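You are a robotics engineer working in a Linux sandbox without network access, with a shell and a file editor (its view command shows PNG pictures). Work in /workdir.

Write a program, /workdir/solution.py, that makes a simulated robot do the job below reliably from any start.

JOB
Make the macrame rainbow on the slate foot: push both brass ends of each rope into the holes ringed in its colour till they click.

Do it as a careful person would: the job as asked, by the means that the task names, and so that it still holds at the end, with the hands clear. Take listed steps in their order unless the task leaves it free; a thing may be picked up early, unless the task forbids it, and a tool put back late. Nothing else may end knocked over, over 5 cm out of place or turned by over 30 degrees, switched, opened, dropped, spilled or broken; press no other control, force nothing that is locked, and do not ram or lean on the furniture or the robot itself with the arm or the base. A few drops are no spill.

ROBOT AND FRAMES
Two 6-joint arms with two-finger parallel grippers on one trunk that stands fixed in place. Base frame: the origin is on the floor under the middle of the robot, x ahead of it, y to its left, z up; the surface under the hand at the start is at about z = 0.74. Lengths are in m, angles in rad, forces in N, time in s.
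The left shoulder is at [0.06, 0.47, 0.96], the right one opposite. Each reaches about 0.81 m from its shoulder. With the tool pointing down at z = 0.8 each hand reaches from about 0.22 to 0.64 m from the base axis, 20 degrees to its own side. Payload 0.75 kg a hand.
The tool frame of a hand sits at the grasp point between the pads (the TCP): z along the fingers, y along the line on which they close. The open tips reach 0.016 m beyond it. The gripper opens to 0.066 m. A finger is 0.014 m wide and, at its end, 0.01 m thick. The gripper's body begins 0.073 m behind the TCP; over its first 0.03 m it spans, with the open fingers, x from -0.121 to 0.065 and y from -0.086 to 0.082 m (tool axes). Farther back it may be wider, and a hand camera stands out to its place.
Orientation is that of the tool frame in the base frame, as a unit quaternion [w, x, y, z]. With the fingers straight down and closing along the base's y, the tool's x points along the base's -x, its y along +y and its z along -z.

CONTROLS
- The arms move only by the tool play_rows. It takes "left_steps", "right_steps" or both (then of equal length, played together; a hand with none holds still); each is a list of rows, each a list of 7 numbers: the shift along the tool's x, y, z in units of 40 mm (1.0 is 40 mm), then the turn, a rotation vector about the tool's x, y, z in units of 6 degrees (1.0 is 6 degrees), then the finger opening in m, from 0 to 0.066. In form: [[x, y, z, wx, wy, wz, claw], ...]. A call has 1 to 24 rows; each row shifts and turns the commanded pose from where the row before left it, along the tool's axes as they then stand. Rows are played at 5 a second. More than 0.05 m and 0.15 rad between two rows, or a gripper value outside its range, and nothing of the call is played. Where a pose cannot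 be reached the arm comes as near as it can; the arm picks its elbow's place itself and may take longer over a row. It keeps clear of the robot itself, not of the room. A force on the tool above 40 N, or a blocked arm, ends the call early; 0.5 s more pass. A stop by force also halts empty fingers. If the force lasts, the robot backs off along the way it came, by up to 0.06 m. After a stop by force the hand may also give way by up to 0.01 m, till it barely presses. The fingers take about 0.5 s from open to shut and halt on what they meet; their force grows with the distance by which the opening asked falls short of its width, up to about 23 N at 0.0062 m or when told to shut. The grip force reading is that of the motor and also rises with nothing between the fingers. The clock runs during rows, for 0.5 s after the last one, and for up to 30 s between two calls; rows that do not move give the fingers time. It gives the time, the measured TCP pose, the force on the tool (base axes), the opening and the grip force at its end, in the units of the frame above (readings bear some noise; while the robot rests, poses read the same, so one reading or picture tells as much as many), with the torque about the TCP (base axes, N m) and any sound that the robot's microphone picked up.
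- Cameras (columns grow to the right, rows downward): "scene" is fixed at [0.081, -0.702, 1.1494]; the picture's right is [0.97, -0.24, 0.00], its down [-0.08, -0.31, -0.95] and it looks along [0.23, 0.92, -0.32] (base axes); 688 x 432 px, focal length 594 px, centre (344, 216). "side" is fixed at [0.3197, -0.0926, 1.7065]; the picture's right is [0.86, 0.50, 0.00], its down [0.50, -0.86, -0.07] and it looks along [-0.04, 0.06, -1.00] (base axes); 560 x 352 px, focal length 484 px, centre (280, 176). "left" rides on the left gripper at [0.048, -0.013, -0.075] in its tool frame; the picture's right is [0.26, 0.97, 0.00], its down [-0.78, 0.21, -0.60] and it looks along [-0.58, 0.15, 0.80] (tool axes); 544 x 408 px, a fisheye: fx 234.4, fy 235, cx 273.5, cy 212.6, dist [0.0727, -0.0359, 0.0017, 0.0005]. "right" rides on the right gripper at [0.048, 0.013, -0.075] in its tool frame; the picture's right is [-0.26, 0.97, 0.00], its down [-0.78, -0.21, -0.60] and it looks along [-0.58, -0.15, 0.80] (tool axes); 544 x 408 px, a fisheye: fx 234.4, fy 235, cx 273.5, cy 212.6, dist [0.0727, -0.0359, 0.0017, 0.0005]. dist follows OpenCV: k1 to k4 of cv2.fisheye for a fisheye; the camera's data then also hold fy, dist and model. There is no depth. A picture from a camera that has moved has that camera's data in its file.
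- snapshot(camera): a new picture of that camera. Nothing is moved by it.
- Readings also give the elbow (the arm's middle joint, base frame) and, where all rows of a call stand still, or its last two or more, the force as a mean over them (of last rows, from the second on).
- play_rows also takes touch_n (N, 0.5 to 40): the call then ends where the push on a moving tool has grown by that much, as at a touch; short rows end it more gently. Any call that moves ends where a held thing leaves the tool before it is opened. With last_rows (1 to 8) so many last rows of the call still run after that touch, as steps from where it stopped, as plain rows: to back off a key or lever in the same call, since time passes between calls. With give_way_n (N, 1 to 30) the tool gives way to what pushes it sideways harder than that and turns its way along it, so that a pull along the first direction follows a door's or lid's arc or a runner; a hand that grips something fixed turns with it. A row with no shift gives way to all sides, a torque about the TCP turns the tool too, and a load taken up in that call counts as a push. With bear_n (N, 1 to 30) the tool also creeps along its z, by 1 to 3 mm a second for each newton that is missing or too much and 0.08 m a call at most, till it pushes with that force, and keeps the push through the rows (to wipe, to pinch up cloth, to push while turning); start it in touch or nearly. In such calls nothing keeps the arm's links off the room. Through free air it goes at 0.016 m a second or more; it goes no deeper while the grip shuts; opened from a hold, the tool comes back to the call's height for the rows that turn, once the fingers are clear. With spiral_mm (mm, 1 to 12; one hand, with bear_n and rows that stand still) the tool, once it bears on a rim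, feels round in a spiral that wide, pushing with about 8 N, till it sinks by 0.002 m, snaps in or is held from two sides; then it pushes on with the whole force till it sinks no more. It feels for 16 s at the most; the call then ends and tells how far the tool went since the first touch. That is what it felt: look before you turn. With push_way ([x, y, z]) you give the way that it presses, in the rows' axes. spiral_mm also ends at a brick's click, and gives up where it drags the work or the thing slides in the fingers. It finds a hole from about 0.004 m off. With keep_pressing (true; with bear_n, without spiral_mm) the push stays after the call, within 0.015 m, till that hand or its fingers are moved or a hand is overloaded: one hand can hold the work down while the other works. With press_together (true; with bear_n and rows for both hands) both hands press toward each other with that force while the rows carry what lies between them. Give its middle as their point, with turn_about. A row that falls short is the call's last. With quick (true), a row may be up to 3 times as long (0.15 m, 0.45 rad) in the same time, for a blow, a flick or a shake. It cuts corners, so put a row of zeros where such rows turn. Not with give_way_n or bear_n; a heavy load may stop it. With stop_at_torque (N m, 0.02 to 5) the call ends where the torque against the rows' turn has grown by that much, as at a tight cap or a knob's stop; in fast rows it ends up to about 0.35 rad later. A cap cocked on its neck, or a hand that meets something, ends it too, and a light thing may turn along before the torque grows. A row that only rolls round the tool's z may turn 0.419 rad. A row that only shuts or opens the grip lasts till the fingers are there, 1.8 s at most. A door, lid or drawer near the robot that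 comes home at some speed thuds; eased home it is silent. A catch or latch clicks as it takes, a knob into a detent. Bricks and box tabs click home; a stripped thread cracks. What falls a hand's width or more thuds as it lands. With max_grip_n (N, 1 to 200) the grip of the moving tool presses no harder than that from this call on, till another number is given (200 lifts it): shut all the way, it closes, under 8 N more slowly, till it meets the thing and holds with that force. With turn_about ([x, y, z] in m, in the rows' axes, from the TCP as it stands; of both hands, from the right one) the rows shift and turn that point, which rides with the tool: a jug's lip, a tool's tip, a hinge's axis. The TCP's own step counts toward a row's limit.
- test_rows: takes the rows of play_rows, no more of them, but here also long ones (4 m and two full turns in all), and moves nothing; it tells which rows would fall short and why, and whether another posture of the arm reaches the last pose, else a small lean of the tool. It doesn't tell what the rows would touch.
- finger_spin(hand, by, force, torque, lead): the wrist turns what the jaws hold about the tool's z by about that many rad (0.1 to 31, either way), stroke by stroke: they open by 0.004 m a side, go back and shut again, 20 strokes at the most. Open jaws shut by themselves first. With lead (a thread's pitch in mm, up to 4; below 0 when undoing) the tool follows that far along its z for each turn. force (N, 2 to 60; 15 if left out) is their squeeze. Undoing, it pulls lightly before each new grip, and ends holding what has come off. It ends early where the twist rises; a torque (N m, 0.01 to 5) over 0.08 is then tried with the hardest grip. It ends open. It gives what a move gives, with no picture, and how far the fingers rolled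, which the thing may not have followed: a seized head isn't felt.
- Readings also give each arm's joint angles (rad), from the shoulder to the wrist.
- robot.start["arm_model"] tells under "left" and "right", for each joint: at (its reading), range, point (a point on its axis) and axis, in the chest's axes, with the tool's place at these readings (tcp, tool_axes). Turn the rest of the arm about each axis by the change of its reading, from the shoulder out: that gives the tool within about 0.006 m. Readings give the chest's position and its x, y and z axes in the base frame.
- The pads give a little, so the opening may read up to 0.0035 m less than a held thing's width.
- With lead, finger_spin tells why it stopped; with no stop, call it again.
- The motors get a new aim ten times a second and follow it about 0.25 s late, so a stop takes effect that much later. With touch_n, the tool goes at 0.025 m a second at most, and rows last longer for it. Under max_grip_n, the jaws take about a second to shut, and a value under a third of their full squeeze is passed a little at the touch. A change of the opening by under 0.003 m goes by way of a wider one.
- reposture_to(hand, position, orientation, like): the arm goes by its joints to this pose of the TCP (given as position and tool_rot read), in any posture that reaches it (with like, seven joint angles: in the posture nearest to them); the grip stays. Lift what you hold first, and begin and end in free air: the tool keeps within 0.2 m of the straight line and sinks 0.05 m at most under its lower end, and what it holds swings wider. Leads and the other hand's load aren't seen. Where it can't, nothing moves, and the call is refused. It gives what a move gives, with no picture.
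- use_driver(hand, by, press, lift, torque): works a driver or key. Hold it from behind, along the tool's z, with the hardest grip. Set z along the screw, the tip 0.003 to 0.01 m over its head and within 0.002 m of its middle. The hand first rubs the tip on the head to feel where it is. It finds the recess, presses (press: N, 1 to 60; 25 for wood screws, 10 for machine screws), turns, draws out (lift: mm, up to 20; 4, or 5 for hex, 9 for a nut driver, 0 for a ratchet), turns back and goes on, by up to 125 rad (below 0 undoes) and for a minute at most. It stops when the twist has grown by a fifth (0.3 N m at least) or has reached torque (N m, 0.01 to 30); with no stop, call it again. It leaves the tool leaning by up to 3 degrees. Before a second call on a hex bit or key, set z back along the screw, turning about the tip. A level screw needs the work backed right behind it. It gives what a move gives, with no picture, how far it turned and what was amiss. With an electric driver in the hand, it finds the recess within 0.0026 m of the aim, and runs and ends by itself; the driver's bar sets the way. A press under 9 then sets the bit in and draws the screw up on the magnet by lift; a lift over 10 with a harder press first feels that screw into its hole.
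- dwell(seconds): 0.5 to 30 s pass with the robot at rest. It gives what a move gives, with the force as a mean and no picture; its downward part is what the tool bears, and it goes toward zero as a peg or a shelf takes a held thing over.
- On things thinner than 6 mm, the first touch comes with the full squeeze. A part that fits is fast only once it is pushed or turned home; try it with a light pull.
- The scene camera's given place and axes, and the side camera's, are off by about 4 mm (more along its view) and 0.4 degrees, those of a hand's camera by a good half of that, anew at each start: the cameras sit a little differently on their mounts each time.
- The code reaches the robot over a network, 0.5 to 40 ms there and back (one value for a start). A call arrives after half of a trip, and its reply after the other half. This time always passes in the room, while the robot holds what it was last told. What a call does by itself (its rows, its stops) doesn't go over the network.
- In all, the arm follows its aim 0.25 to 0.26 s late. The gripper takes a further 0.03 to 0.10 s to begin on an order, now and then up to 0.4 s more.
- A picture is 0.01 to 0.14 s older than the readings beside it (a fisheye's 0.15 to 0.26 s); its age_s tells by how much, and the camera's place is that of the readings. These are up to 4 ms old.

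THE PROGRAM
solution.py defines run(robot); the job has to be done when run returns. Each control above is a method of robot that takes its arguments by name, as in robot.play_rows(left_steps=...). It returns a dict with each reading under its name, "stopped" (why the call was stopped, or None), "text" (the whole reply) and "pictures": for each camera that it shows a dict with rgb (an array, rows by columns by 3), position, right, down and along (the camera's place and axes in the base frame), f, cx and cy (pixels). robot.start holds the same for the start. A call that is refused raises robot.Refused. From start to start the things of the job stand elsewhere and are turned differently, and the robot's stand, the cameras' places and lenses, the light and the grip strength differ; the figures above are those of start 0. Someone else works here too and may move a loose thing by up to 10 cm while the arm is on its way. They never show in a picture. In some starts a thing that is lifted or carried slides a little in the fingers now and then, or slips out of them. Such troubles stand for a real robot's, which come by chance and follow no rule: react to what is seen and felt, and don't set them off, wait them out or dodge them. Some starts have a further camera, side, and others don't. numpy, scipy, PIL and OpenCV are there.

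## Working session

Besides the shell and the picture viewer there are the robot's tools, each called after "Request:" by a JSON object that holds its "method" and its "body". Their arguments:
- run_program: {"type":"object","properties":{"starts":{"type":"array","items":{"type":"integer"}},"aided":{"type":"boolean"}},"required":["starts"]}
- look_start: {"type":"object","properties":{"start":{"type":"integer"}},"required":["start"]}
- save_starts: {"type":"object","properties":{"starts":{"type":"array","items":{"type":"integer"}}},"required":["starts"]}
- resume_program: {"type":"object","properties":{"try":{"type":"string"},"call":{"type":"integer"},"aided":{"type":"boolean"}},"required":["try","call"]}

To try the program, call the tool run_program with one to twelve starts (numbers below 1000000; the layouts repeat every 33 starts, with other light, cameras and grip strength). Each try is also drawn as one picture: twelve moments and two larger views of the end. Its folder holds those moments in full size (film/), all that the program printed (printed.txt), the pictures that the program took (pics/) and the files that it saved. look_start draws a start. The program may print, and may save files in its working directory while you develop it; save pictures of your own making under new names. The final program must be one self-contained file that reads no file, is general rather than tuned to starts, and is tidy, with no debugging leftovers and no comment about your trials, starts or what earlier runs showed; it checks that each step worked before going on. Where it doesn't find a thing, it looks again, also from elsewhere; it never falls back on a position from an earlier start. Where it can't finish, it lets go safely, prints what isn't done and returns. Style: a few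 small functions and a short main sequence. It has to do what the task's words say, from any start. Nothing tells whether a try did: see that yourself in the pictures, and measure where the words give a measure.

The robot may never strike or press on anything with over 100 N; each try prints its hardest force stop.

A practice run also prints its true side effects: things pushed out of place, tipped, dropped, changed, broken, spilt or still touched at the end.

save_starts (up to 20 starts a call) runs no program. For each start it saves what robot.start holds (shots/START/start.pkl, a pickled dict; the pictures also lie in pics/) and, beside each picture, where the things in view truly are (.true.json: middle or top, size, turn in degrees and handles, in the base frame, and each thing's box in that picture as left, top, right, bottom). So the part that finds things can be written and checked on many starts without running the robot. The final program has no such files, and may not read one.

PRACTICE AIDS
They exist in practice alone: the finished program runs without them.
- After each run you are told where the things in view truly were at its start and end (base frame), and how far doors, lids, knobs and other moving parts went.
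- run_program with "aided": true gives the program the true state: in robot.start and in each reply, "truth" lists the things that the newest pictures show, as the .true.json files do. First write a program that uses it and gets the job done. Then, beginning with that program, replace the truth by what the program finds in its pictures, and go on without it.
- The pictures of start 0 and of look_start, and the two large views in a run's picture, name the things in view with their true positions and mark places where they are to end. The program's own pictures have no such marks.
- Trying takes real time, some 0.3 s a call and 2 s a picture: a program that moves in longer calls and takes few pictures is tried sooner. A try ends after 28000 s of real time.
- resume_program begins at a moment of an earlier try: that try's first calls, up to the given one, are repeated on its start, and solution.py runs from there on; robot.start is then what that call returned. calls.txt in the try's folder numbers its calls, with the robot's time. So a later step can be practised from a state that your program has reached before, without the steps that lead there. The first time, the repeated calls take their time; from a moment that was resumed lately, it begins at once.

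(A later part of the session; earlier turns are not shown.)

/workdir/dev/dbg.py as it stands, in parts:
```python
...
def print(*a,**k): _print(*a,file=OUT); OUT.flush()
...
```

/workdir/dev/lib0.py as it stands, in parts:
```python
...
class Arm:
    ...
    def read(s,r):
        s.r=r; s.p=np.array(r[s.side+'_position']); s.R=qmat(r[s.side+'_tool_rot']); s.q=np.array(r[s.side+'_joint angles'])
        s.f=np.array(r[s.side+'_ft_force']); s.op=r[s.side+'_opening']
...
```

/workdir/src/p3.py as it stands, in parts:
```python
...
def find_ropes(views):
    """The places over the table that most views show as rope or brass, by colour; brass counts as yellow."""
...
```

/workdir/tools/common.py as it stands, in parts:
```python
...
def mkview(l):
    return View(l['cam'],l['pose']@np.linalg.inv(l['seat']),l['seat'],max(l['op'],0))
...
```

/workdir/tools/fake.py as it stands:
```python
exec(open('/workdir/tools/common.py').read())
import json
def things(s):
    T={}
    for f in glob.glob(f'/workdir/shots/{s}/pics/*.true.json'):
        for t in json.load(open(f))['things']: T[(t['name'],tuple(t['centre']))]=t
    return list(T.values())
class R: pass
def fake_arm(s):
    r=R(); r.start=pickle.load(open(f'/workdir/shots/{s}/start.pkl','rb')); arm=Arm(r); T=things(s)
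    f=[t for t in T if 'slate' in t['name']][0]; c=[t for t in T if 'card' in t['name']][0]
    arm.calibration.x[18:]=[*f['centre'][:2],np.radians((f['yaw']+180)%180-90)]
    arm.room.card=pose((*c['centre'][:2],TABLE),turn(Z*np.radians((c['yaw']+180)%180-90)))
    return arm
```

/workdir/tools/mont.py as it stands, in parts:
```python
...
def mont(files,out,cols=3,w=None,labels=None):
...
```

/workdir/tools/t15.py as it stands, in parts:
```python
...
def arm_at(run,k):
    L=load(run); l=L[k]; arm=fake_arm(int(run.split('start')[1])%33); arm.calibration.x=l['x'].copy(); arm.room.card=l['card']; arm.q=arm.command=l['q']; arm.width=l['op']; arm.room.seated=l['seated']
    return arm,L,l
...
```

```bash
cd /workdir; cat dev/dbg.py; cat mk.sh; ls tools; cat tools/trouble.sh tools/brief.sh tools/multi.py tools/show.py tools/common.py tools/t22.py tools/t15.py; ls runs | tail -30
```

```text
# ======== debugging (never in the final program)
import pickle,time,traceback,sys
np.set_printoptions(precision=4,suppress=True,linewidth=200)
LOG=[]; G={'stop':None}; OUT=open('trace.txt','w')
_print=print
def print(*a,**k): _print(*a,file=OUT); OUT.flush()
class Done(BaseException): pass
class Spy:
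    def __init__(s,robot): s.r=robot; s.start=robot.start; s.Refused=robot.Refused; s.t=0; s.n=0; s.truth=robot.start.get('truth')
    def __getattr__(s,k):
        f=getattr(s.r,k)
        def g(**kw):
            try: r=f(**kw)
            except s.Refused as e: print('   [%d] REFUSED'%s.n,k,e); raise
            s.n+=1; s.t=r.get('time_s',s.t)
            if k=='snapshot': s.truth=r.get('truth')
            ex={a:b for a,b in r.items() if b and not a.startswith(('left','right_','chest','right j','text','head','time','truth','pict','stops so'))}
            if 'bear_n' in kw: print('   [%d] bear F %s z %.4f'%(s.n,r['right_ft_force'],r['right_position'][2]))
            if ex: print('   [%d %.1f %s]'%(s.n,s.t,k),str(ex)[:200])
            return r
        return g
def say(*a): r=G['robot']; print('[%d %.0fs v%d]'%(r.n,r.t,len(LOG)-1),*a)
_sight=Calibration.sight_foot
def sight(s,v): v.rings=_sight(s,v); return v.rings
Calibration.sight_foot=sight
_look=Arm.look
def look(s):
    G['arm']=s; before=s.calibration.x[18:].copy()
    v=_look(s); c=s.calibration
    v.truth=s.robot.truth; v.index=len(LOG)
    cam=dict(v.picture); cam['rgb']=cv2.imencode('.png',cam['rgb'])[1]
    LOG.append(dict(cam=cam,pose=v.pose,seat=c.seat(),op=s.width,foot=c.foot(),card=s.room.card,truth=s.robot.truth,q=s.q,tool=s.tool,rings=getattr(v,'rings',0),call=s.robot.n,t=s.robot.t,x=c.x.copy(),seated={k:set(x) for k,x in s.room.seated.items()},fn=[f.name for f in traceback.extract_stack()[-5:-1]]))
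    if before[0] and np.linalg.norm(before[:2]-c.x[18:20])>0.012: say('FOOT MOVED',before,c.x[18:])
    for t in v.truth or []:
        if 'slate' in t['name']: G['foot']=t
    return v
Arm.look=look
def trace(name,after):
    f=globals()[name]
    def g(*a,**k):
        t=time.time(); r=f(*a,**k); m=after(r,*a)
        if m is not None: say(name,m,'(%.1fs)'%(time.time()-t))
        G['n']=G.get('n',0)+(name=='recover')
        if G['n']>=G.get('max',3) or G['stop'] and G['stop'](name): raise Done
        return r
    globals()[name]=g
def onfoot(p): return to_local(G['arm'].calibration.foot(),p)
def mm(p): return (np.asarray(p)*1000).round(1)
def _hold(r,arm,held,*a):
    LOG[-1].update(held=(r.centre,r.axis),guess=(held.centre,held.axis))
    tip=onfoot(to_world(arm.tool,r.tip()))
    return 'c %s ang %.1f yaw %.1f fit %.2f tip %s rings %s F %s w %.4f'%(mm(r.centre),np.degrees(np.arctan2(r.axis[0],r.axis[2])),np.degrees(r.axis[1]),r.score,mm(tip),LOG[-1]['rings'],arm.force.round(0),arm.width)
trace('check_hold',_hold)
def _ends(r,room,views,colour):
    LOG[-1]['survey']=[v.index for v in views]
    return colour+' '+' '.join('%.2f@%s%s'%(p.score,mm(p.centre).round(),p.axis.round(1)) for p in r)
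trace('loose_ends',_ends)
def _g(g): return 'cost %.2f at %s (foot %s) ax %s z %s op %.3f'%(g.cost,mm(g.plug.centre).round(),mm(onfoot(g.plug.centre)).round(),g.plug.axis.round(2),g.tool[:3,2].round(2),g.opening)
trace('plan_grasp',lambda r,*a:'none' if r is None else _g(r)+' wrist %d'%r.wrist)
trace('plan_drag',lambda r,*a:'none' if r is None else _g(r[0])+' wrist %d shift %s'%(r[0].wrist,mm(r[1])))
trace('plan_rehang',lambda r,*a:'none' if r is None else _g(r[0])+' wrist %d shift %s'%(r[0].wrist,mm(r[1])))
trace('hanging_side',lambda r,*a:'side %d'%r)
trace('curl',lambda r,*a:'%.2f'%r)
trace('drag_clear',lambda r,*a:'done')
trace('pick_up',lambda r,arm,*a:'held %s ang %.0f fit %.2f w %.4f'%(mm(r.centre),np.degrees(np.arctan2(r.axis[0],r.axis[2])),r.score,arm.width))
trace('survey_foot',lambda r,arm:'foot %s card %s'%(arm.calibration.x[18:],None if arm.room.card is None else arm.room.card[:2,[3,0]].T.round(2).tolist()))
trace('carry_first',lambda r,arm,held,side:'heading %.0f side %d'%(np.degrees(r-arm.calibration.x[-1]),side))
trace('carry_second',lambda r,arm,*a:'heading %.0f'%(np.degrees(r-arm.calibration.x[-1])))
trace('push_home',lambda r,*a:'OK')
trace('recover',lambda r,arm:'opening %.3f'%arm.width)
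trace('inspect',lambda r,arm:arm.room.seated)
trace('press',lambda r,arm,held:'%s depth %.1f'%(arm.clicked,1000*pin_depth(arm,held)))
trace('resists_pull',lambda r,arm:None if r else 'NOT HELD')
trace('enter_hole',lambda r,arm,h,s,hd,p:'probe %.1f depth %.1f tip %s'%(p*1000,1000*pin_depth(arm,r),mm(onfoot(to_world(arm.tool,r.tip())))))
def mtrace(name):
    f=getattr(Arm,name)
    def g(s,tool,*a,**k):
        r=f(s,tool,*a,**k); d=twist_between(tool,s.tool)
        if traceback.extract_stack()[-2].name!='settle': say('    ',name,'miss',mm(s.tool[:3,3]-tool[:3,3]),np.degrees(d[3:]).round(1),'F',s.force.round(0))
        return r
    setattr(Arm,name,g)
mtrace('glide'); mtrace('settle')
trace('refine_plug',lambda r,views,p,*a:'moved %s score %.2f close %.2f'%(mm(r.centre-p.centre),r.score,score_plug(views[-1:],r)) if traceback.extract_stack()[-3].name=='pick_up' else None)
_run=run
def run(robot):
    G['robot']=Spy(robot)
    try: _run(G['robot'])
    except Done: pass
    except Exception: traceback.print_exc(file=OUT)
    finally:
        pickle.dump(LOG,open('log.pkl','wb')); print('SEATED',G['arm'].room.seated); _print('SEATED',G['arm'].room.seated); OUT.close()
#!/bin/bash
# usage: mk.sh True|False [extra python line]
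cd /workdir; (cat src/p?.py; echo; echo "AIDED=$1"; cat dev/dbg.py; echo "$2") > solution.py; python -m py_compile solution.py && echo built
brief.sh
cache_first.py
cal1.py
cal2.py
cal3.py
cam.py
common.py
ed.py
fake.py
fing.py
fing2.py
fric.py
herr.py
lay.py
mont.py
moves.py
multi.py
show.py
t1.py
t10.py
t11.py
t12.py
t13.py
t14.py
t15.py
t16.py
t17.py
t18.py
t19.py
t2.py
t20.py
t21.py
t22.py
t23.py
t24.py
t3.py
t4.py
t5.py
t6.py
t7.py
t8.py
t9.py
trouble.sh
#!/bin/bash
# troubles of runs, each with the view number that follows
for r in "$@"; do echo "#### $r"; grep -A3 "rope: \|Error\|Not done" /workdir/runs/$r/trace.txt | grep "rope: \|Error\|Not done\|recover" | sed -e 's/ recover.*//; s/ rope:/:/' | tr '\n' ' ' | cut -c1-900; echo; done
#!/bin/bash
# key events of runs
for r in "$@"; do echo "#### $r"; grep -v "^$\|glide\|settle\|check_hold\|push_home OK\|survey_foot\|snap\|bear F" /workdir/runs/$r/trace.txt | sed -e 's/ ([0-9.]*s)$//; s/\[ /[/g; s/\. / /g; s/\.\]/]/g' | tr -s ' ' | cut -c1-170; done
exec(open('/workdir/tools/common.py').read())
# multi.py cols width RUN:i,j RUN:k ...
ims=[];labs=[]
for a in sys.argv[3:]:
    run,idx=a.split(':'); L=load(run)
    for i in idx.split(','):
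        l=L[int(i)]; im=l['cam']['rgb'][...,::-1].copy()
        if 'held' in l:
            v=mkview(l); p=Plug(*l['held'])
            for x,y in v.project(plug_outline(p.seen_from(l['seat']))[0]): cv2.circle(im,(int(x+.5),int(y+.5)),1,(0,255,0),-1)
        ims.append(im[:340]); labs.append(run.split('start')[1]+':'+i)
mont(ims,'/workdir/view/a.png',int(sys.argv[1]),int(sys.argv[2]),labs)
exec(open('/workdir/tools/common.py').read())
# show.py run idx,idx,... [cols] [width] [crop]
run=sys.argv[1]; L=load(run); ims=[]; idx=[int(i) for i in sys.argv[2].split(',')]
crop=len(sys.argv)>5
for i in idx:
    l=L[i]; v=mkview(l); im=l['cam']['rgb'][...,::-1].copy(); S=1
    if crop: S=4; im=cv2.resize(im,None,fx=S,fy=S,interpolation=cv2.INTER_CUBIC)
    if 'held' in l:
        p=Plug(*l['held']); px=v.project(plug_outline(p.seen_from(l['seat']))[0])
        for x,y in px: cv2.circle(im,(int((x+.5)*S),int((y+.5)*S)),1,(0,255,0),-1)
    if crop:
        P,_=foot_outline(to_local(l['foot'],l['pose'][:3,3]))
        for x,y in v.pixels(to_world(l['foot'],P[0])): cv2.circle(im,(int((x+.5)*S),int((y+.5)*S)),1,(255,255,0),-1)
        im=im[40*S:230*S,150*S:370*S]
    ims.append(im)
mont(ims,'/workdir/view/a.png',int(sys.argv[3]) if len(sys.argv)>3 else 3,int(sys.argv[4]) if len(sys.argv)>4 else 544,[str(i) for i in idx])
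import pickle,time,sys,glob,os
exec(''.join(open(f).read() for f in sorted(glob.glob('/workdir/src/p?.py'))))
sys.path.insert(0,'/workdir/tools'); from mont import mont
np.set_printoptions(precision=3,suppress=True,linewidth=200)
def load(run):
    L=pickle.load(open(f'/workdir/runs/{run}/log.pkl','rb'))
    for l in L:
        if l['cam']['rgb'].ndim<3: l['cam']['rgb']=cv2.imdecode(l['cam']['rgb'],1)
    return L
def mkview(l):
    return View(l['cam'],l['pose']@np.linalg.inv(l['seat']),l['seat'],max(l['op'],0))
def truths(Ls,foot):
    """true plugs (centres in my frame) from log entries"""
    T={}; ft=None
    for l in Ls:
        for t in l['truth'] or []:
            if 'brass' in t['name']: T[(t['name'],tuple(np.round(t['centre'],2)))]=t
            if 'slate' in t['name']: ft=t
    Ft=pose(np.array(ft['centre'])+[0,0,0.016],turn(Z*np.radians((ft['yaw']+180)%180-90)))
    M=foot@np.linalg.inv(Ft)
    return [(t['name'].split()[0],to_world(M,np.array(t['centre'])),t['tilt']) for t in T.values()]
def draw(v,plugs,im=None):
    im=v.picture['rgb'][...,::-1].copy() if im is None else im
    for p in plugs:
        a,b=v.pixels(np.array([p.centre-0.013*p.axis,p.tip()])); c={'red':(0,0,255),'blue':(255,80,0),'yellow':(0,255,0)}.get(p.colour,(255,255,255))
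        cv2.line(im,tuple((a*4).astype(int)),tuple((b*4).astype(int)),c,1,cv2.LINE_AA,2); cv2.circle(im,tuple((b*4).astype(int)),6,c,-1,cv2.LINE_AA,2)
    return im
exec(open('/workdir/tools/fake.py').read())
from multiprocessing import Pool
def arm_from(run,l):
    arm=fake_arm(int(run.split('start')[1])%33); arm.calibration.x=l['x'].copy(); arm.room.card=l['card']; arm.q=arm.command=l['q']; arm.width=l['op']; arm.room.seated=l['seated']
    return arm
def _g(arm,g): return 'cost %.2f foot %s ax %s z %s w%d'%(g.cost,(to_local(arm.calibration.foot(),g.plug.centre)*1000).round(),g.plug.axis.round(2),g.tool[:3,2].round(2),g.wrist)
def one(job):
    run,k=job; L=load(run); l=L[k]; arm=arm_from(run,l)
    colour=[c for c,s in l['seated'].items() if len(s)==1]
    if not colour: return None
    colour=colour[0]; views=[mkview(L[i]) for i in l['survey']]
    t=time.time(); plugs=loose_ends(arm.room,views,colour); ropes=find_ropes(views); t1=time.time()
    g=plan_grasp(arm,plugs,ropes); t2=time.time()
    o='%s:%d %s %s %s | %s (%.0fs %.0fs)'%(run,k,colour,l['seated'][colour],['%.2f'%p.score for p in plugs],'none' if g is None else _g(arm,g),t1-t,t2-t1)
    if plugs and (g is None or g.cost>3.5):
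        d=plan_rehang(arm,plugs,ropes); o+='\n      plug %s %s rehang %s (%.0fs)'%((to_local(arm.calibration.foot(),plugs[0].centre)*1000).round(),plugs[0].axis,'none' if d is None else _g(arm,d[0])+str(d[1]),time.time()-t2)
    return o
if __name__=='__main__':
  jobs=[]
  for run in sys.argv[1:]:
    L=pickle.load(open(f'/workdir/runs/{run}/log.pkl','rb'))
    jobs+=[(run,k) for k,l in enumerate(L) if 'survey' in l and any(len(s)==1 for s in l['seated'].values())]
  for r in Pool(2).imap(one,jobs): print(r,flush=True)
exec(open('/workdir/tools/fake.py').read())
def arm_at(run,k):
    L=load(run); l=L[k]; arm=fake_arm(int(run.split('start')[1])%33); arm.calibration.x=l['x'].copy(); arm.room.card=l['card']; arm.q=arm.command=l['q']; arm.width=l['op']; arm.room.seated=l['seated']
    return arm,L,l
if __name__=='__main__':
  for run,k,side in (('025_start5',16,-1),('025_start10',24,-1),('025_start10',37,-1),('025_start10',45,-1)):
    arm,L,l=arm_at(run,k); held=Plug(*l['held'],'red'); h=best_heading(arm,arm.room.hole('red',side),held)
    goal=over_hole(arm.room.hole('red',side),h,held,0.012); fr=lambda z:shifted(goal,z*Z-0.09*arm.calibration.foot()[:3,0])
    def follow(path):
        c=arm.q; print('  from',c,forward(c)[:3,3])
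        for g in path:
            for q in np.linspace(c,g,int(np.abs(g-c).max()/1.2)+2)[1:]: print('      ',q,forward(q)[:3,3],forward(q)[:3,2])
            c=g
    arm.follow=follow; print(run,k)
    arm.swing(fr(0.18),arm.choose_wrist([goal,fr(0.03),fr(0.18)]),least_height=1.0)
028_start21
028_start3
028_start4
028_start5
028_start6
028_start8
029_start0
029_start1
029_start10
029_start11
029_start15
029_start16
029_start18
029_start21
029_start3
029_start5
029_start7
029_start9
030_start0
030_start10
030_start12
030_start13
030_start14
030_start19
030_start2
030_start21
030_start4
030_start5
030_start7
030_start9
```

```bash
cd /workdir; tools/brief.sh 030_start21 | head -60; tools/brief.sh 030_start14 | tail -40; ls runs/030_start21
```

```text
#### 030_start21
[31 30s v9] loose_ends red 0.89@[250 76 748][0.1 1 -0 ] 0.75@[209 80 748][0.1 1 -0 ]
[31 30s v9] plan_grasp cost 1.31 at [250 76 748] (foot [-192 189 -24]) ax [0.06 1 -0.02] z [-0.27 0.47 -0.84] op 0.019 wrist 1
[38 46s v10] refine_plug moved [0.2 0.8 -0.9] score 0.90 close 0.85
[43 53s v11] pick_up held [1.3 -0.7 20.5] ang 63 fit 0.61 w 0.0141
[45 56s v12] curl -1.94
[58 74s v13] carry_first heading 0 side 1
[71 93s v15] enter_hole probe -1.0 depth 4.1 tip [0.6 91.8 -4.1]
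[76 120s v15] press False depth 22.5
red rope: the plug has slid too far between the fingers
[85 135s v16] recover opening 0.066
red rope: it was not found on the table
[95 144s v19] recover opening 0.066
red rope: it was not found on the table
[104 152s v22] recover opening 0.066
red rope: it was not found on the table
[114 162s v25] recover opening 0.066
red rope: it was not found on the table
[124 172s v28] recover opening 0.066
red rope: it was not found on the table
[133 181s v31] recover opening 0.066
red rope: it was not found on the table
[143 191s v34] recover opening 0.066
SEATED {'red': set(), 'yellow': set(), 'blue': set()}
[158 236s v33] enter_hole probe -1.0 depth 6.2 tip [-0.7 92.1 -6.2]
[160 246s v33] press True depth 18.3
[177 265s v36] loose_ends red 0.86@[385 -106 759][-0.7 0.1 -0.7]
[177 265s v36] plan_grasp cost 0.25 at [385 -106 759] (foot [-104 32 -13]) ax [-0.67 0.1 -0.73] z [0.31 -0.1 -0.94] op 0.029 wrist 1
[180 272s v37] refine_plug moved [-0 -0 0.1] score 0.93 close 0.92
[186 280s v38] pick_up held [2.1 -0.1 11.9] ang 65 fit 0.47 w 0.0141
[194 289s v38] carry_second heading 0
[211 312s v41] enter_hole probe -1.0 depth 4.5 tip [ 1 -92.6 -4.5]
[212 318s v41] press True depth 16.1
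[225 332s v43] inspect {'red': {1, -1}, 'yellow': set(), 'blue': set()}
[243 348s v49] loose_ends yellow 0.77@[313 10 748][0.4 0.9 -0 ] 0.73@[272 21 748][0.4 0.9 -0 ]
[243 348s v49] plan_grasp cost 0.08 at [313 10 748] (foot [-171 150 -24]) ax [0.38 0.92 -0.02] z [0.16 0.42 -0.89] op 0.029 wrist 1
[248 362s v50] refine_plug moved [0.2 0.5 0.5] score 0.83 close 0.86
[253 369s v51] pick_up held [2.7 -0 12.7] ang 63 fit 0.61 w 0.0143
[261 378s v53] hanging_side side -1
[272 391s v54] carry_first heading -0 side 1
[285 410s v56] enter_hole probe -1.0 depth 5.8 tip [1.1 63.5 -5.8]
[286 415s v56] press True depth 15.0
[304 435s v59] loose_ends yellow 0.63@[440 -133 772][-0.1 -0.1 -1 ]
[311 445s v61] loose_ends yellow 0.81@[441 -134 768][-0.1 -0.1 -1 ]
[311 445s v61] plan_grasp cost 1.09 at [441 -134 768] (foot [-48 1 -4]) ax [-0.13 -0.07 -0.99] z [0.81 -0.03 -0.58] op 0.029 wrist 1
[314 457s v62] refine_plug moved [-1 -0.3 1.6] score 0.80 close 0.80
[319 464s v63] pick_up held [4 -0.1 11.8] ang 68 fit 0.14 w 0.0146
[324 470s v63] carry_second heading 0
[332 481s v65] enter_hole probe -1.0 depth 4.4 tip [ 0.1 -63.9 -4.4]
[333 486s v65] press True depth 15.2
[346 501s v67] inspect {'red': {1, -1}, 'yellow': {1, -1}, 'blue': set()}
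blue rope: it was not found on the table
[355 508s v70] recover opening 0.066
blue rope: it was not found on the table
[365 517s v73] recover opening 0.066
blue rope: it was not found on the table
[374 525s v76] recover opening 0.066
blue rope: it was not found on the table
[384 535s v79] recover opening 0.066
blue rope: it was not found on the table
[394 544s v82] recover opening 0.066
blue rope: it was not found on the table
[403 553s v85] recover opening 0.066
SEATED {'red': {1, -1}, 'yellow': {1, -1}, 'blue': set()}
calls.txt
film.png
log.pkl
printed.txt
solution.py
trace.txt
```

View /workdir/runs/030_start21/film.png

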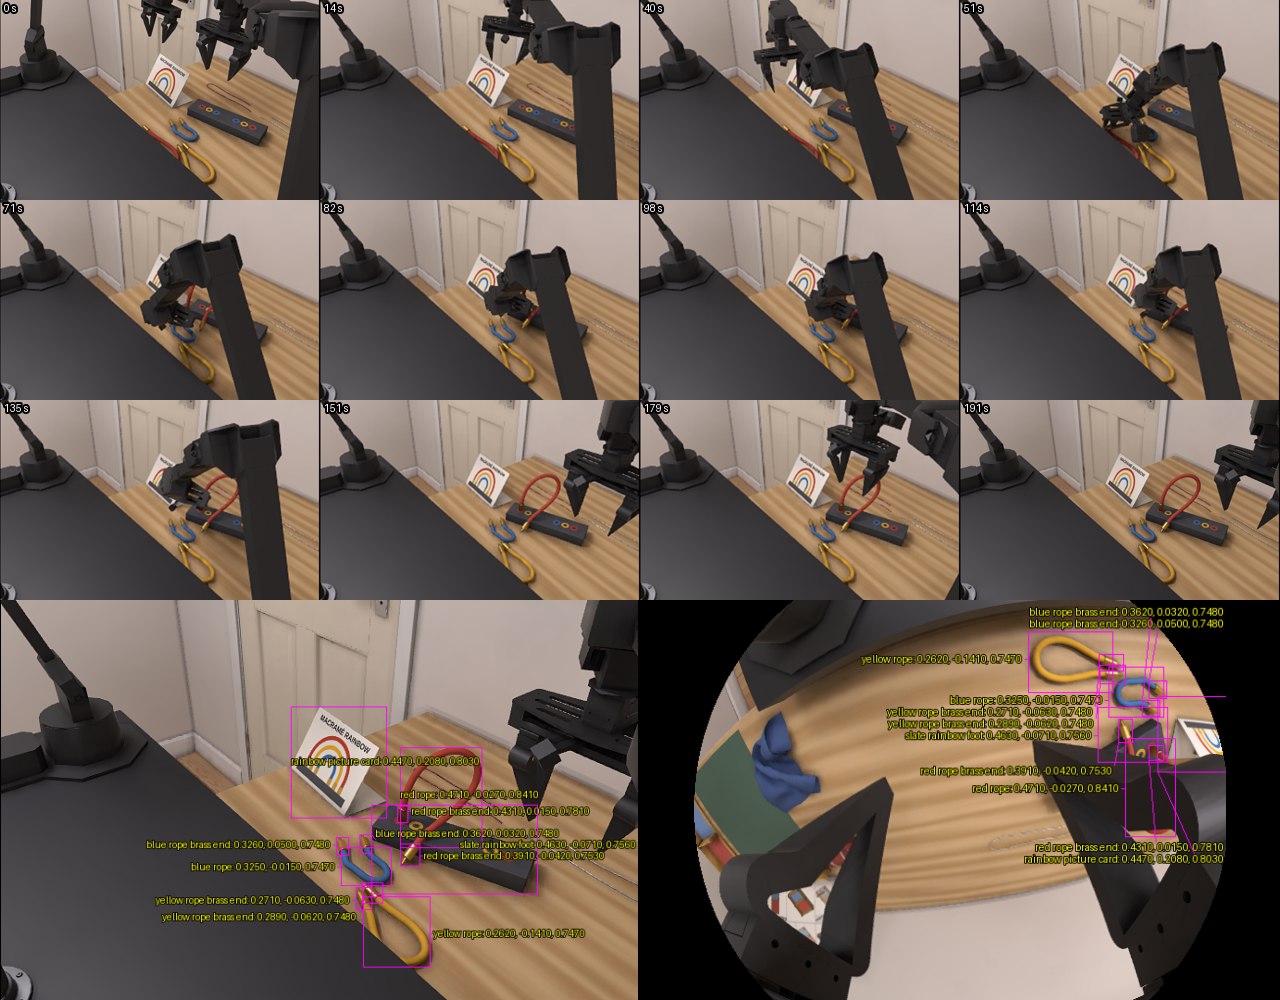

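```bash
cd /workdir; sed -n 1,70p runs/030_start21/trace.txt | cut -c1-220; cat runs/030_start21/printed.txt | head -30
```

```text
[12 10s v3] survey_foot foot [ 0.4827 -0.0594  0.2521] card [[0.45, 0.22], [1.0, -0.09]] (22.8s)
[31 30s v9] loose_ends red 0.89@[250.  76. 748.][ 0.1  1.  -0. ] 0.75@[209.  80. 748.][ 0.1  1.  -0. ] (32.5s)
[31 30s v9] plan_grasp cost 1.31 at [250.  76. 748.] (foot [-192.  189.  -24.]) ax [ 0.06  1.   -0.02] z [-0.27  0.47 -0.84] op 0.019 wrist 1 (6.7s)
[38 46s v10] refine_plug moved [ 0.2  0.8 -0.9] score 0.90 close 0.85 (1.7s)
[39 49s v10]      settle miss [ 0.3 -1.   0.3] [-0.3 -0.2  0.2] F [-4. -8.  2.]
[40 51s v10]      glide miss [2.2 0.1 3.7] [0.  0.6 0.2] F [ -5. -13.   9.]
[43 53s v11] check_hold c [ 1.3 -0.7 20.5] ang 63.5 yaw 0.1 fit 0.61 tip [-183.1  215.8  -24.8] rings 0 F [2. 2. 0.] w 0.0141 (5.4s)
[43 53s v11] pick_up held [ 1.3 -0.7 20.5] ang 63 fit 0.61 w 0.0141 (30.2s)
[44 56s v11]      glide miss [-1.5 -2.1 -4.4] [ 0.  -0.5  0. ] F [ 4.  7. -5.]
[45 56s v12] check_hold c [ 1.7 -0.4 19.7] ang 61.1 yaw -0.1 fit 0.65 tip [-185.3  214.    10.2] rings 0 F [ 4.  7. -5.] w 0.0141 (4.6s)
[45 56s v12] curl -1.94 (0.1s)
[56 68s v13] check_hold c [ 1.5 -0.3 20.1] ang 59.3 yaw -0.1 fit 0.70 tip [-141.6   94.7   21.9] rings 50 F [-2. -7.  4.] w 0.0141 (5.2s)
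[57 71s v13]      glide miss [-0.9 -0.3 -0.3] [-0.1 -0.2  0.2] F [-3. -8.  3.]
[58 74s v13]      glide miss [ 0.  -1.2 -1.2] [-0.   0.1 -0.2] F [-5. -9.  2.]
[58 74s v13] carry_first heading 0 side 1 (30.9s)
[59 74s v14] check_hold c [ 1.9 -0.1 19.2] ang 62.1 yaw -0.1 fit 0.80 tip [-2.8 90.8  5.5] rings 77 F [-5. -9.  2.] w 0.0141 (3.8s)
[66 84s v14]      settle miss [ 0.9 -0.3 -0. ] [-0. -0. -0.] F [ 2.  5. -4.]
[67 84s v15] check_hold c [ 1.9 -0.1 19.3] ang 63.1 yaw 0.0 fit 0.79 tip [-0.5 91.7  3.1] rings 59 F [ 2.  5. -4.] w 0.0141 (2.4s)
[68 87s v15]      glide miss [0.1 1.2 2. ] [-0.2 -0.   0.1] F [0. 0. 2.]
[69 89s v15]      glide miss [0.5 1.4 1.9] [-0.1 -0.3  0.2] F [-4. -6.  4.]
[70 91s v15]      glide miss [ 0.3 -0.3  2.9] [ 0.1 -0.6  0.1] F [-1. -2.  5.]
[71 93s v15]      glide miss [1.4 0.3 1.9] [ 0.1 -0.2 -0.2] F [-4. -7.  6.]
[71 93s v15] enter_hole probe -1.0 depth 4.1 tip [ 0.6 91.8 -4.1] (34.5s)
   [72] bear F [-1.7, 0.0, 18.7] z 0.7955
   [73] bear F [3.5, -2.6, 20.0] z 0.7874
   [74] bear F [3.1, 2.6, 24.6] z 0.7873
   [75] bear F [10.2, 10.1, 24.4] z 0.7877
   [76] bear F [5.5, 4.7, 25.8] z 0.7879
[76 120s v15] press False depth 22.5 (57.2s)
[78 123s v15]      glide miss [ -7.3  -3.2 -20.5] [ 0.7  1.7 -0.7] F [  6.  12. -16.]
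[79 126s v15]      glide miss [ -5.9  -3.  -21. ] [ 0.5  1.3 -1.3] F [ 10.  23. -25.]
[80 126s v16] check_hold c [-7.4 -0.3 10.6] ang 50.7 yaw 0.3 fit 0.53 tip [-17.4  87.8 -10.3] rings 12 F [ 10.  23. -25.] w 0.0141 (6.9s)
red rope: the plug has slid too far between the fingers
[83 131s v16]      glide miss [-0.7 -0.  -4.1] [ 0.3  0.  -0.3] F [ 4.  8. -5.]
[84 133s v16]      glide miss [-1.1 -0.1  0.8] [0.1 0.1 0.1] F [ 4.  8. -5.]
[85 135s v16] recover opening 0.066 (12.6s)
red rope: it was not found on the table
[95 144s v19] recover opening 0.066 (0.0s)
red rope: it was not found on the table
[104 152s v22] recover opening 0.066 (0.0s)
red rope: it was not found on the table
[114 162s v25] recover opening 0.066 (0.0s)
red rope: it was not found on the table
[124 172s v28] recover opening 0.066 (0.0s)
red rope: it was not found on the table
[133 181s v31] recover opening 0.066 (0.0s)
red rope: it was not found on the table
[143 191s v34] recover opening 0.066 (0.0s)
SEATED {'red': set(), 'yellow': set(), 'blue': set()}
SEATED {'red': set(), 'yellow': set(), 'blue': set()}
```

```bash
cd /workdir; python tools/show.py 030_start21 11,12,13,14,15,16 3 500 1; cp view/a.png view/b.png; python tools/multi.py 3 544 030_start14:68,69,70,71,72,73
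```

```text
(no output)
```

View /workdir/view/b.png

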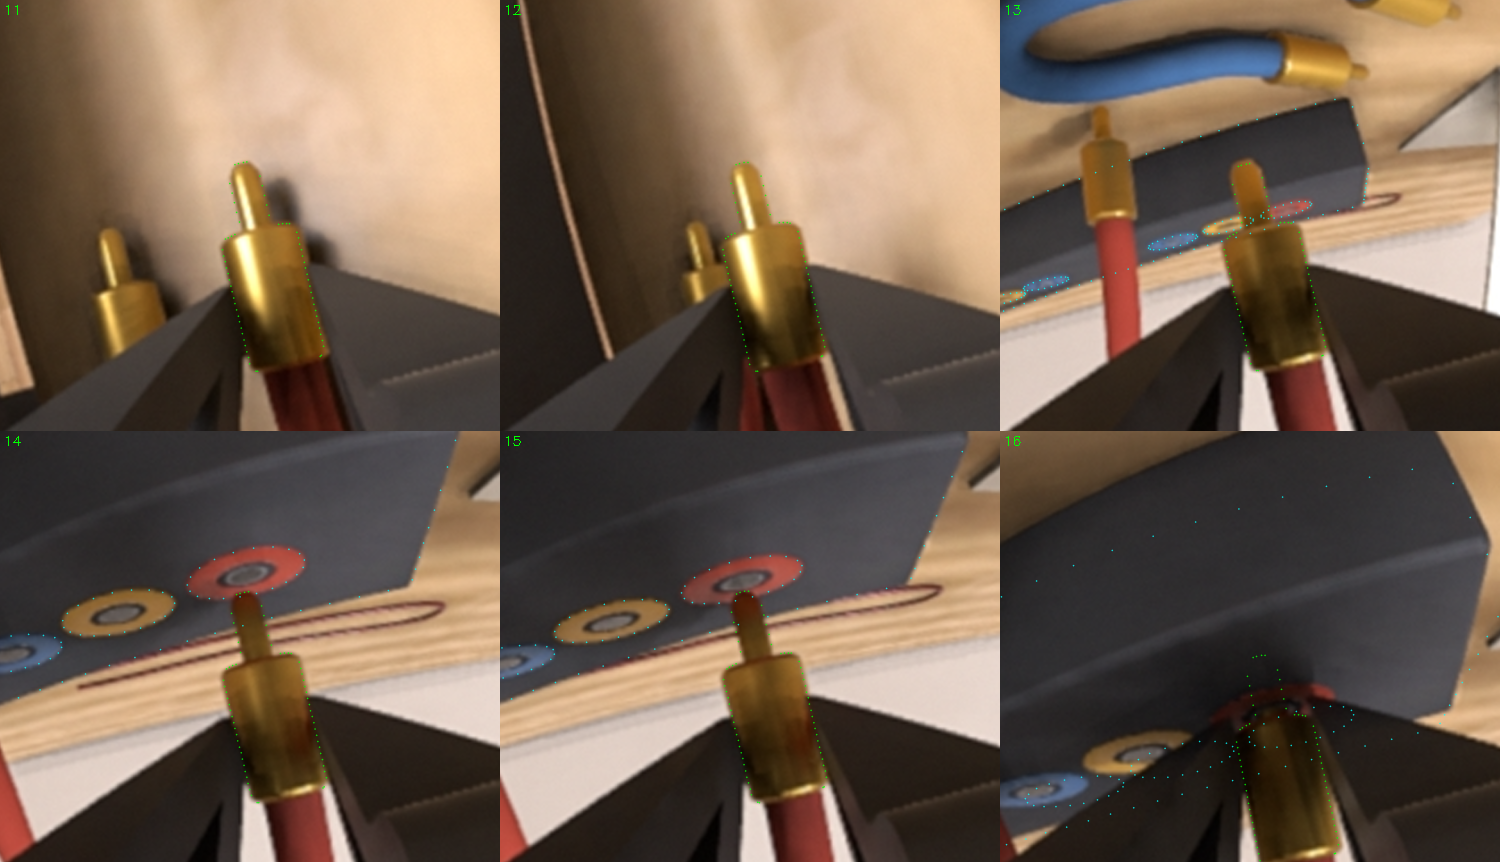

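View /workdir/view/a.png

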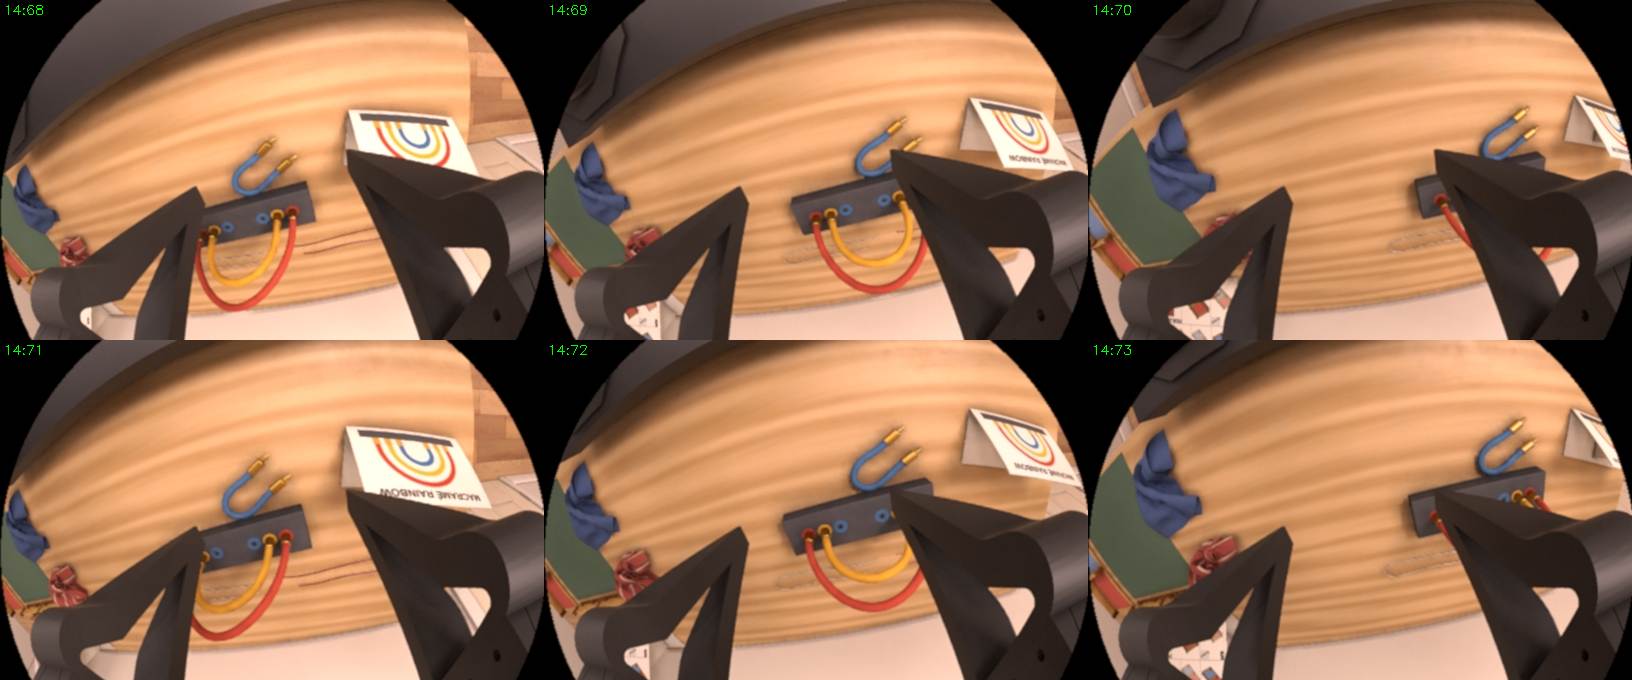

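```bash
cd /workdir; cat > /tmp/a.py <<'E'
exec(open('/workdir/tools/t15.py').read().split("if __name__")[0])
arm,L,l=arm_at('030_start14',70)
vs=[mkview(L[i]) for i in (68,69,70)]
r=find_ropes(vs); print({c:len(x) for c,x in r.items()}); print(r['blue'][:50])
ims=[]
for v in vs:
    ims.append((np.dstack([v.like['blue'],v.like['yellow'],v.like['red']])*255).astype(np.uint8)[:340])
    rgb=v.picture['rgb']; m=v.like['blue']>0.3
    print(np.median(rgb[80:200,200:500][m[80:200,200:500]],0), np.percentile(v.like['blue'][80:200,200:500][m[80:200,200:500]],[10,50,90]))
mont(ims,'/workdir/view/a.png',3,544,['a']*3)
print([t for t in L[68]['truth'] if 'blue' in t['name']])
for i in (68,69,70): print(L[i]['foot'][:3,3],L[i]['rings'])
E
python /tmp/a.py
```

```text
{'red': 1884, 'yellow': 4099, 'blue': 0}
[]
[ 94. 118. 155.] [0.348 0.486 0.602]
[ 90. 113. 149.] [0.358 0.513 0.66 ]
[ 88. 110. 145.] [0.334 0.468 0.61 ]
[{'name': 'blue rope', 'centre': [0.413, -0.096, 0.747], 'corners': [[0.373, -0.071, 0.748], [0.412, -0.131, 0.746], [0.444, -0.111, 0.746], [0.411, -0.047, 0.748]], 'top_z': 0.748}, {'name': 'blue rope brass end', 'centre': [0.363, -0.056, 0.748], 'size': [0.015, 0.015, 0.04], 'yaw': 31.0, 'tilt': 90, 'foot_top_z': [0.74, 0.756]}, {'name': 'blue rope brass end', 'centre': [0.402, -0.032, 0.748], 'size': [0.015, 0.015, 0.04], 'yaw': -151.0, 'tilt': 90, 'foot_top_z': [0.74, 0.756]}]
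[ 0.489 -0.133  0.772] 37
[ 0.488 -0.133  0.772] 38
[ 0.489 -0.133  0.772] 12
```

```bash
cd /workdir; tools/brief.sh 030_start12 | tail -32; tools/brief.sh 030_start10 | sed -n '12,200p'; 
```

```text
blue rope: no clear way for the hand
[291 399s v58] recover opening 0.066
[314 430s v64] loose_ends blue 0.77@[383 -130 750][-0.2 1 -0 ] 0.64@[343 -138 749][-0.1 1 -0.1]
[314 430s v64] plan_grasp cost 0.27 at [343 -138 749] (foot [-125 -26 -23]) ax [-0.15 0.99 -0.05] z [-0.02 0.43 -0.9 ] op 0.029 wrist 1
blue rope: no clear way for the hand
[314 430s v64] recover opening 0.066
[333 456s v70] loose_ends blue 0.67@[383 -130 749][-0.2 1 -0 ] 0.66@[343 -138 749][-0.2 1 -0 ]
[344 471s v72] loose_ends blue 0.77@[383 -130 749][-0.2 1 -0 ] 0.74@[343 -138 749][-0.1 1 -0 ]
[344 471s v72] plan_grasp cost 0.28 at [343 -138 749] (foot [-125 -26 -23]) ax [-0.15 0.99 -0.01] z [-0.03 0.46 -0.89] op 0.029 wrist 1
blue rope: no clear way for the hand
[344 471s v72] recover opening 0.066
[363 499s v78] loose_ends blue 0.69@[343 -139 750][-0.1 1 -0 ] 0.68@[382 -130 750][-0.2 1 -0 ]
[369 510s v80] loose_ends blue 0.78@[383 -130 749][-0.2 1 -0 ] 0.74@[343 -138 749][-0.1 1 -0 ]
[369 510s v80] plan_grasp cost 0.17 at [343 -138 749] (foot [-125 -26 -23]) ax [-0.14 0.99 -0.03] z [-0.02 0.45 -0.89] op 0.029 wrist 1
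blue rope: no clear way for the hand
[369 510s v80] recover opening 0.066
[392 542s v86] loose_ends blue 0.70@[382 -130 750][-0.2 1 -0.1] 0.68@[343 -139 750][-0.1 1 -0 ]
[398 552s v88] loose_ends blue 0.79@[382 -130 749][-0.2 1 -0 ] 0.76@[343 -138 749][-0.1 1 -0 ]
[398 552s v88] plan_grasp cost 0.22 at [343 -138 749] (foot [-125 -26 -23]) ax [-0.14 0.99 -0.04] z [-0.02 0.44 -0.9 ] op 0.029 wrist 1
blue rope: no clear way for the hand
[398 552s v88] recover opening 0.066
[417 584s v94] loose_ends blue 0.64@[382 -130 749][-0.2 1 -0 ] 0.62@[343 -139 749][-0.2 1 -0 ]
[428 600s v96] loose_ends blue 0.78@[383 -130 749][-0.2 1 0 ] 0.73@[343 -138 749][-0.2 1 -0 ]
[428 600s v96] plan_grasp cost 0.23 at [343 -138 749] (foot [-125 -26 -23]) ax [-0.16 0.99 -0.02] z [-0.03 0.45 -0.89] op 0.029 wrist 1
blue rope: no clear way for the hand
[428 600s v96] recover opening 0.066
[447 629s v102] loose_ends blue 0.64@[342 -138 749][-0.1 1 -0 ] 0.63@[382 -130 749][-0.2 1 -0 ]
[453 641s v104] loose_ends blue 0.76@[382 -130 749][-0.2 1 -0 ] 0.70@[342 -138 749][-0.1 1 -0 ]
[453 641s v104] plan_grasp cost 0.20 at [342 -138 749] (foot [-125 -26 -23]) ax [-0.14 0.99 -0.02] z [-0.02 0.45 -0.89] op 0.029 wrist 1
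blue rope: no clear way for the hand
[453 641s v104] recover opening 0.066
SEATED {'red': {1, -1}, 'yellow': {1, -1}, 'blue': set()}
[91 133s v19] carry_first heading 0 side 1
[104 151s v21] enter_hole probe -1.0 depth 7.2 tip [-0.2 92 -7.2]
[105 156s v21] press True depth 14.4
[122 176s v24] loose_ends red 0.71@[404 -24 760][-0.7 0 -0.7]
[125 181s v25] loose_ends red 0.83@[404 -24 760][-0.7 0 -0.7]
[125 181s v25] plan_grasp cost 0.63 at [404 -24 760] (foot [-54 29 -12]) ax [-0.73 0.01 -0.69] z [0.26 0.04 -0.96] op 0.019 wrist 1
[128 191s v26] refine_plug moved [-0.1 -0.2 0.1] score 0.89 close 0.91
[133 197s v27] pick_up held [1.7 -0 14.7] ang 68 fit 0.39 w 0.0145
[141 207s v27] carry_second heading 0
[150 219s v29] enter_hole probe -1.0 depth 4.4 tip [ 0.5 -92 -4.4]
[151 224s v29] press True depth 14.7
[164 239s v31] inspect {'red': {1, -1}, 'yellow': set(), 'blue': set()}
[182 254s v37] loose_ends yellow 0.89@[300 15 748][0 1 0] 0.87@[262 13 748][-0 1 0]
[182 254s v37] plan_grasp cost 0.83 at [300 15 748] (foot [-158 67 -24]) ax [0.04 1 0 ] z [0.01 0.47 -0.88] op 0.019 wrist 1
[189 268s v38] refine_plug moved [0 0 -0.1] score 0.96 close 0.97
yellow rope: something is in the fingers' way
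[198 281s v38] recover opening 0.066
[217 298s v44] loose_ends yellow 0.90@[303 14 748][0 1 0] 0.88@[262 15 748][-0 1 -0]
[217 298s v44] plan_grasp cost 0.80 at [303 14 748] (foot [-155 67 -24]) ax [0.04 1 0 ] z [0.01 0.47 -0.88] op 0.019 wrist 1
[217 298s v44] plan_drag cost 0.74 at [310 -101 748] (foot [-148 -48 -24]) ax [-0.49 -0.87 -0 ] z [0.01 -0 -1 ] op 0.019 wrist 1 shift [ 60 -140 8]
[232 343s v44] drag_clear done
[255 364s v50] loose_ends yellow 0.69@[350 -111 748][0.2 1 -0 ] 0.63@[367 -119 747][0.1 1 -0 ]
[261 377s v52] loose_ends yellow 0.77@[350 -112 748][0.2 1 -0 ] 0.66@[367 -119 748][0.1 1 -0 ]
[261 377s v52] plan_grasp cost 0.97 at [350 -112 748] (foot [-108 -59 -24]) ax [0.22 0.97 -0.01] z [0.13 0.44 -0.89] op 0.019 wrist 1
[268 398s v53] refine_plug moved [-0.2 0 0.2] score 0.80 close 0.81
yellow rope: something is in the fingers' way
[277 412s v53] recover opening 0.066
[296 428s v59] loose_ends yellow 0.71@[358 -100 748][0.2 1 0 ] 0.70@[378 -105 748][0.1 1 -0 ]
[305 443s v61] loose_ends yellow 0.79@[357 -100 748][0.2 1 -0 ] 0.79@[378 -105 748][0.1 1 0 ]
[305 443s v61] plan_grasp cost 0.76 at [357 -100 748] (foot [-101 -48 -24]) ax [0.18 0.98 -0.01] z [0.1 0.45 -0.89] op 0.019 wrist 1
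[305 443s v61] plan_drag cost 0.68 at [348 -220 748] (foot [-110 -168 -24]) ax [-0.44 0.9 0 ] z [0.08 0.04 -1 ] op 0.019 wrist 1 shift [-40 -40 8]
[324 494s v61] drag_clear done
[343 510s v67] loose_ends yellow 0.57@[330 -145 751][0.2 1 -0.2] 0.56@[348 -144 748][0.1 1 0 ]
[351 522s v69] loose_ends yellow 0.63@[330 -145 752][0.2 1 -0.3] 0.62@[347 -144 749][0.1 1 0 ]
[351 522s v69] plan_grasp cost 0.36 at [330 -145 752] (foot [-128 -93 -20]) ax [0.17 0.95 -0.25] z [0.43 0.18 -0.88] op 0.019 wrist 1
[356 539s v70] refine_plug moved [-0.1 -1 -2.6] score 0.67 close 0.73
[366 553s v71] pick_up held [4.8 -0.2 18.8] ang 60 fit 0.47 w 0.0144
[376 566s v73] hanging_side side 1
[387 578s v74] carry_first heading 0 side -1
[400 594s v76] enter_hole probe -1.0 depth 4.5 tip [-0 -63.8 -4.5]
[401 600s v76] press True depth 15.7
[419 621s v79] loose_ends yellow 0.50@[464 -100 800][-0.2 -0.1 -1 ]
[428 632s v81] loose_ends yellow 0.51@[464 -101 802][-0.2 -0.1 -1 ]
[428 632s v81] plan_grasp cost 2.85 at [464 -101 802] (foot [ 6 -48 30]) ax [-0.17 -0.1 -0.98] z [0.3 0.74 -0.61] op 0.019 wrist -1
[432 647s v82] refine_plug moved [1.3 0 -0 ] score 0.41 close 0.30
yellow rope: the plug is not where it was seen
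[432 647s v82] recover opening 0.066
[449 664s v86] loose_ends yellow 0.60@[464 -101 801][-0.1 -0 -1 ]
[458 678s v88] loose_ends yellow 0.62@[464 -101 801][-0.1 -0 -1 ]
[458 678s v88] plan_grasp cost 2.38 at [464 -101 801] (foot [ 6 -48 29]) ax [-0.13 -0.04 -0.99] z [0.22 0.82 -0.53] op 0.019 wrist -1
[463 694s v89] refine_plug moved [-0.4 -0 0.3] score 0.44 close 0.17
yellow rope: the plug is not where it was seen
[463 694s v89] recover opening 0.066
[481 710s v93] loose_ends yellow 0.64@[463 -101 801][-0.1 -0.1 -1 ]
[487 719s v95] loose_ends yellow 0.59@[463 -101 801][-0.1 -0.1 -1 ]
[487 719s v95] plan_grasp cost 2.58 at [463 -101 801] (foot [ 5 -48 29]) ax [-0.1 -0.08 -0.99] z [0.2 0.81 -0.55] op 0.019 wrist -1
[493 736s v96] refine_plug moved [-0.2 -0.1 0.1] score 0.42 close 0.17
yellow rope: the plug is not where it was seen
[493 736s v96] recover opening 0.066
[506 749s v99] loose_ends yellow 0.45@[462 -101 801][-0.1 -0.1 -1 ]
[514 760s v101] loose_ends yellow 0.49@[462 -101 802][-0.1 -0.1 -1 ]
[514 760s v101] plan_grasp cost 2.50 at [462 -101 802] (foot [ 5 -48 30]) ax [-0.09 -0.07 -0.99] z [0.19 0.82 -0.55] op 0.019 wrist -1
[520 776s v102] refine_plug moved [0.1 -0 1.3] score 0.38 close 0.25
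yellow rope: the plug is not where it was seen
[520 776s v102] recover opening 0.066
[537 793s v106] loose_ends yellow 0.62@[464 -101 801][-0.2 -0 -1 ]
[546 807s v108] loose_ends yellow 0.61@[464 -101 801][-0.1 -0 -1 ]
[546 807s v108] plan_grasp cost 3.15 at [464 -101 801] (foot [ 6 -48 29]) ax [-0.13 -0.04 -0.99] z [0.22 0.72 -0.66] op 0.019 wrist -1
[551 822s v109] refine_plug moved [2.3 0.2 -0.9] score 0.46 close 0.27
yellow rope: the plug is not where it was seen
[551 822s v109] recover opening 0.066
SEATED {'red': {1, -1}, 'yellow': {-1}, 'blue': set()}
```

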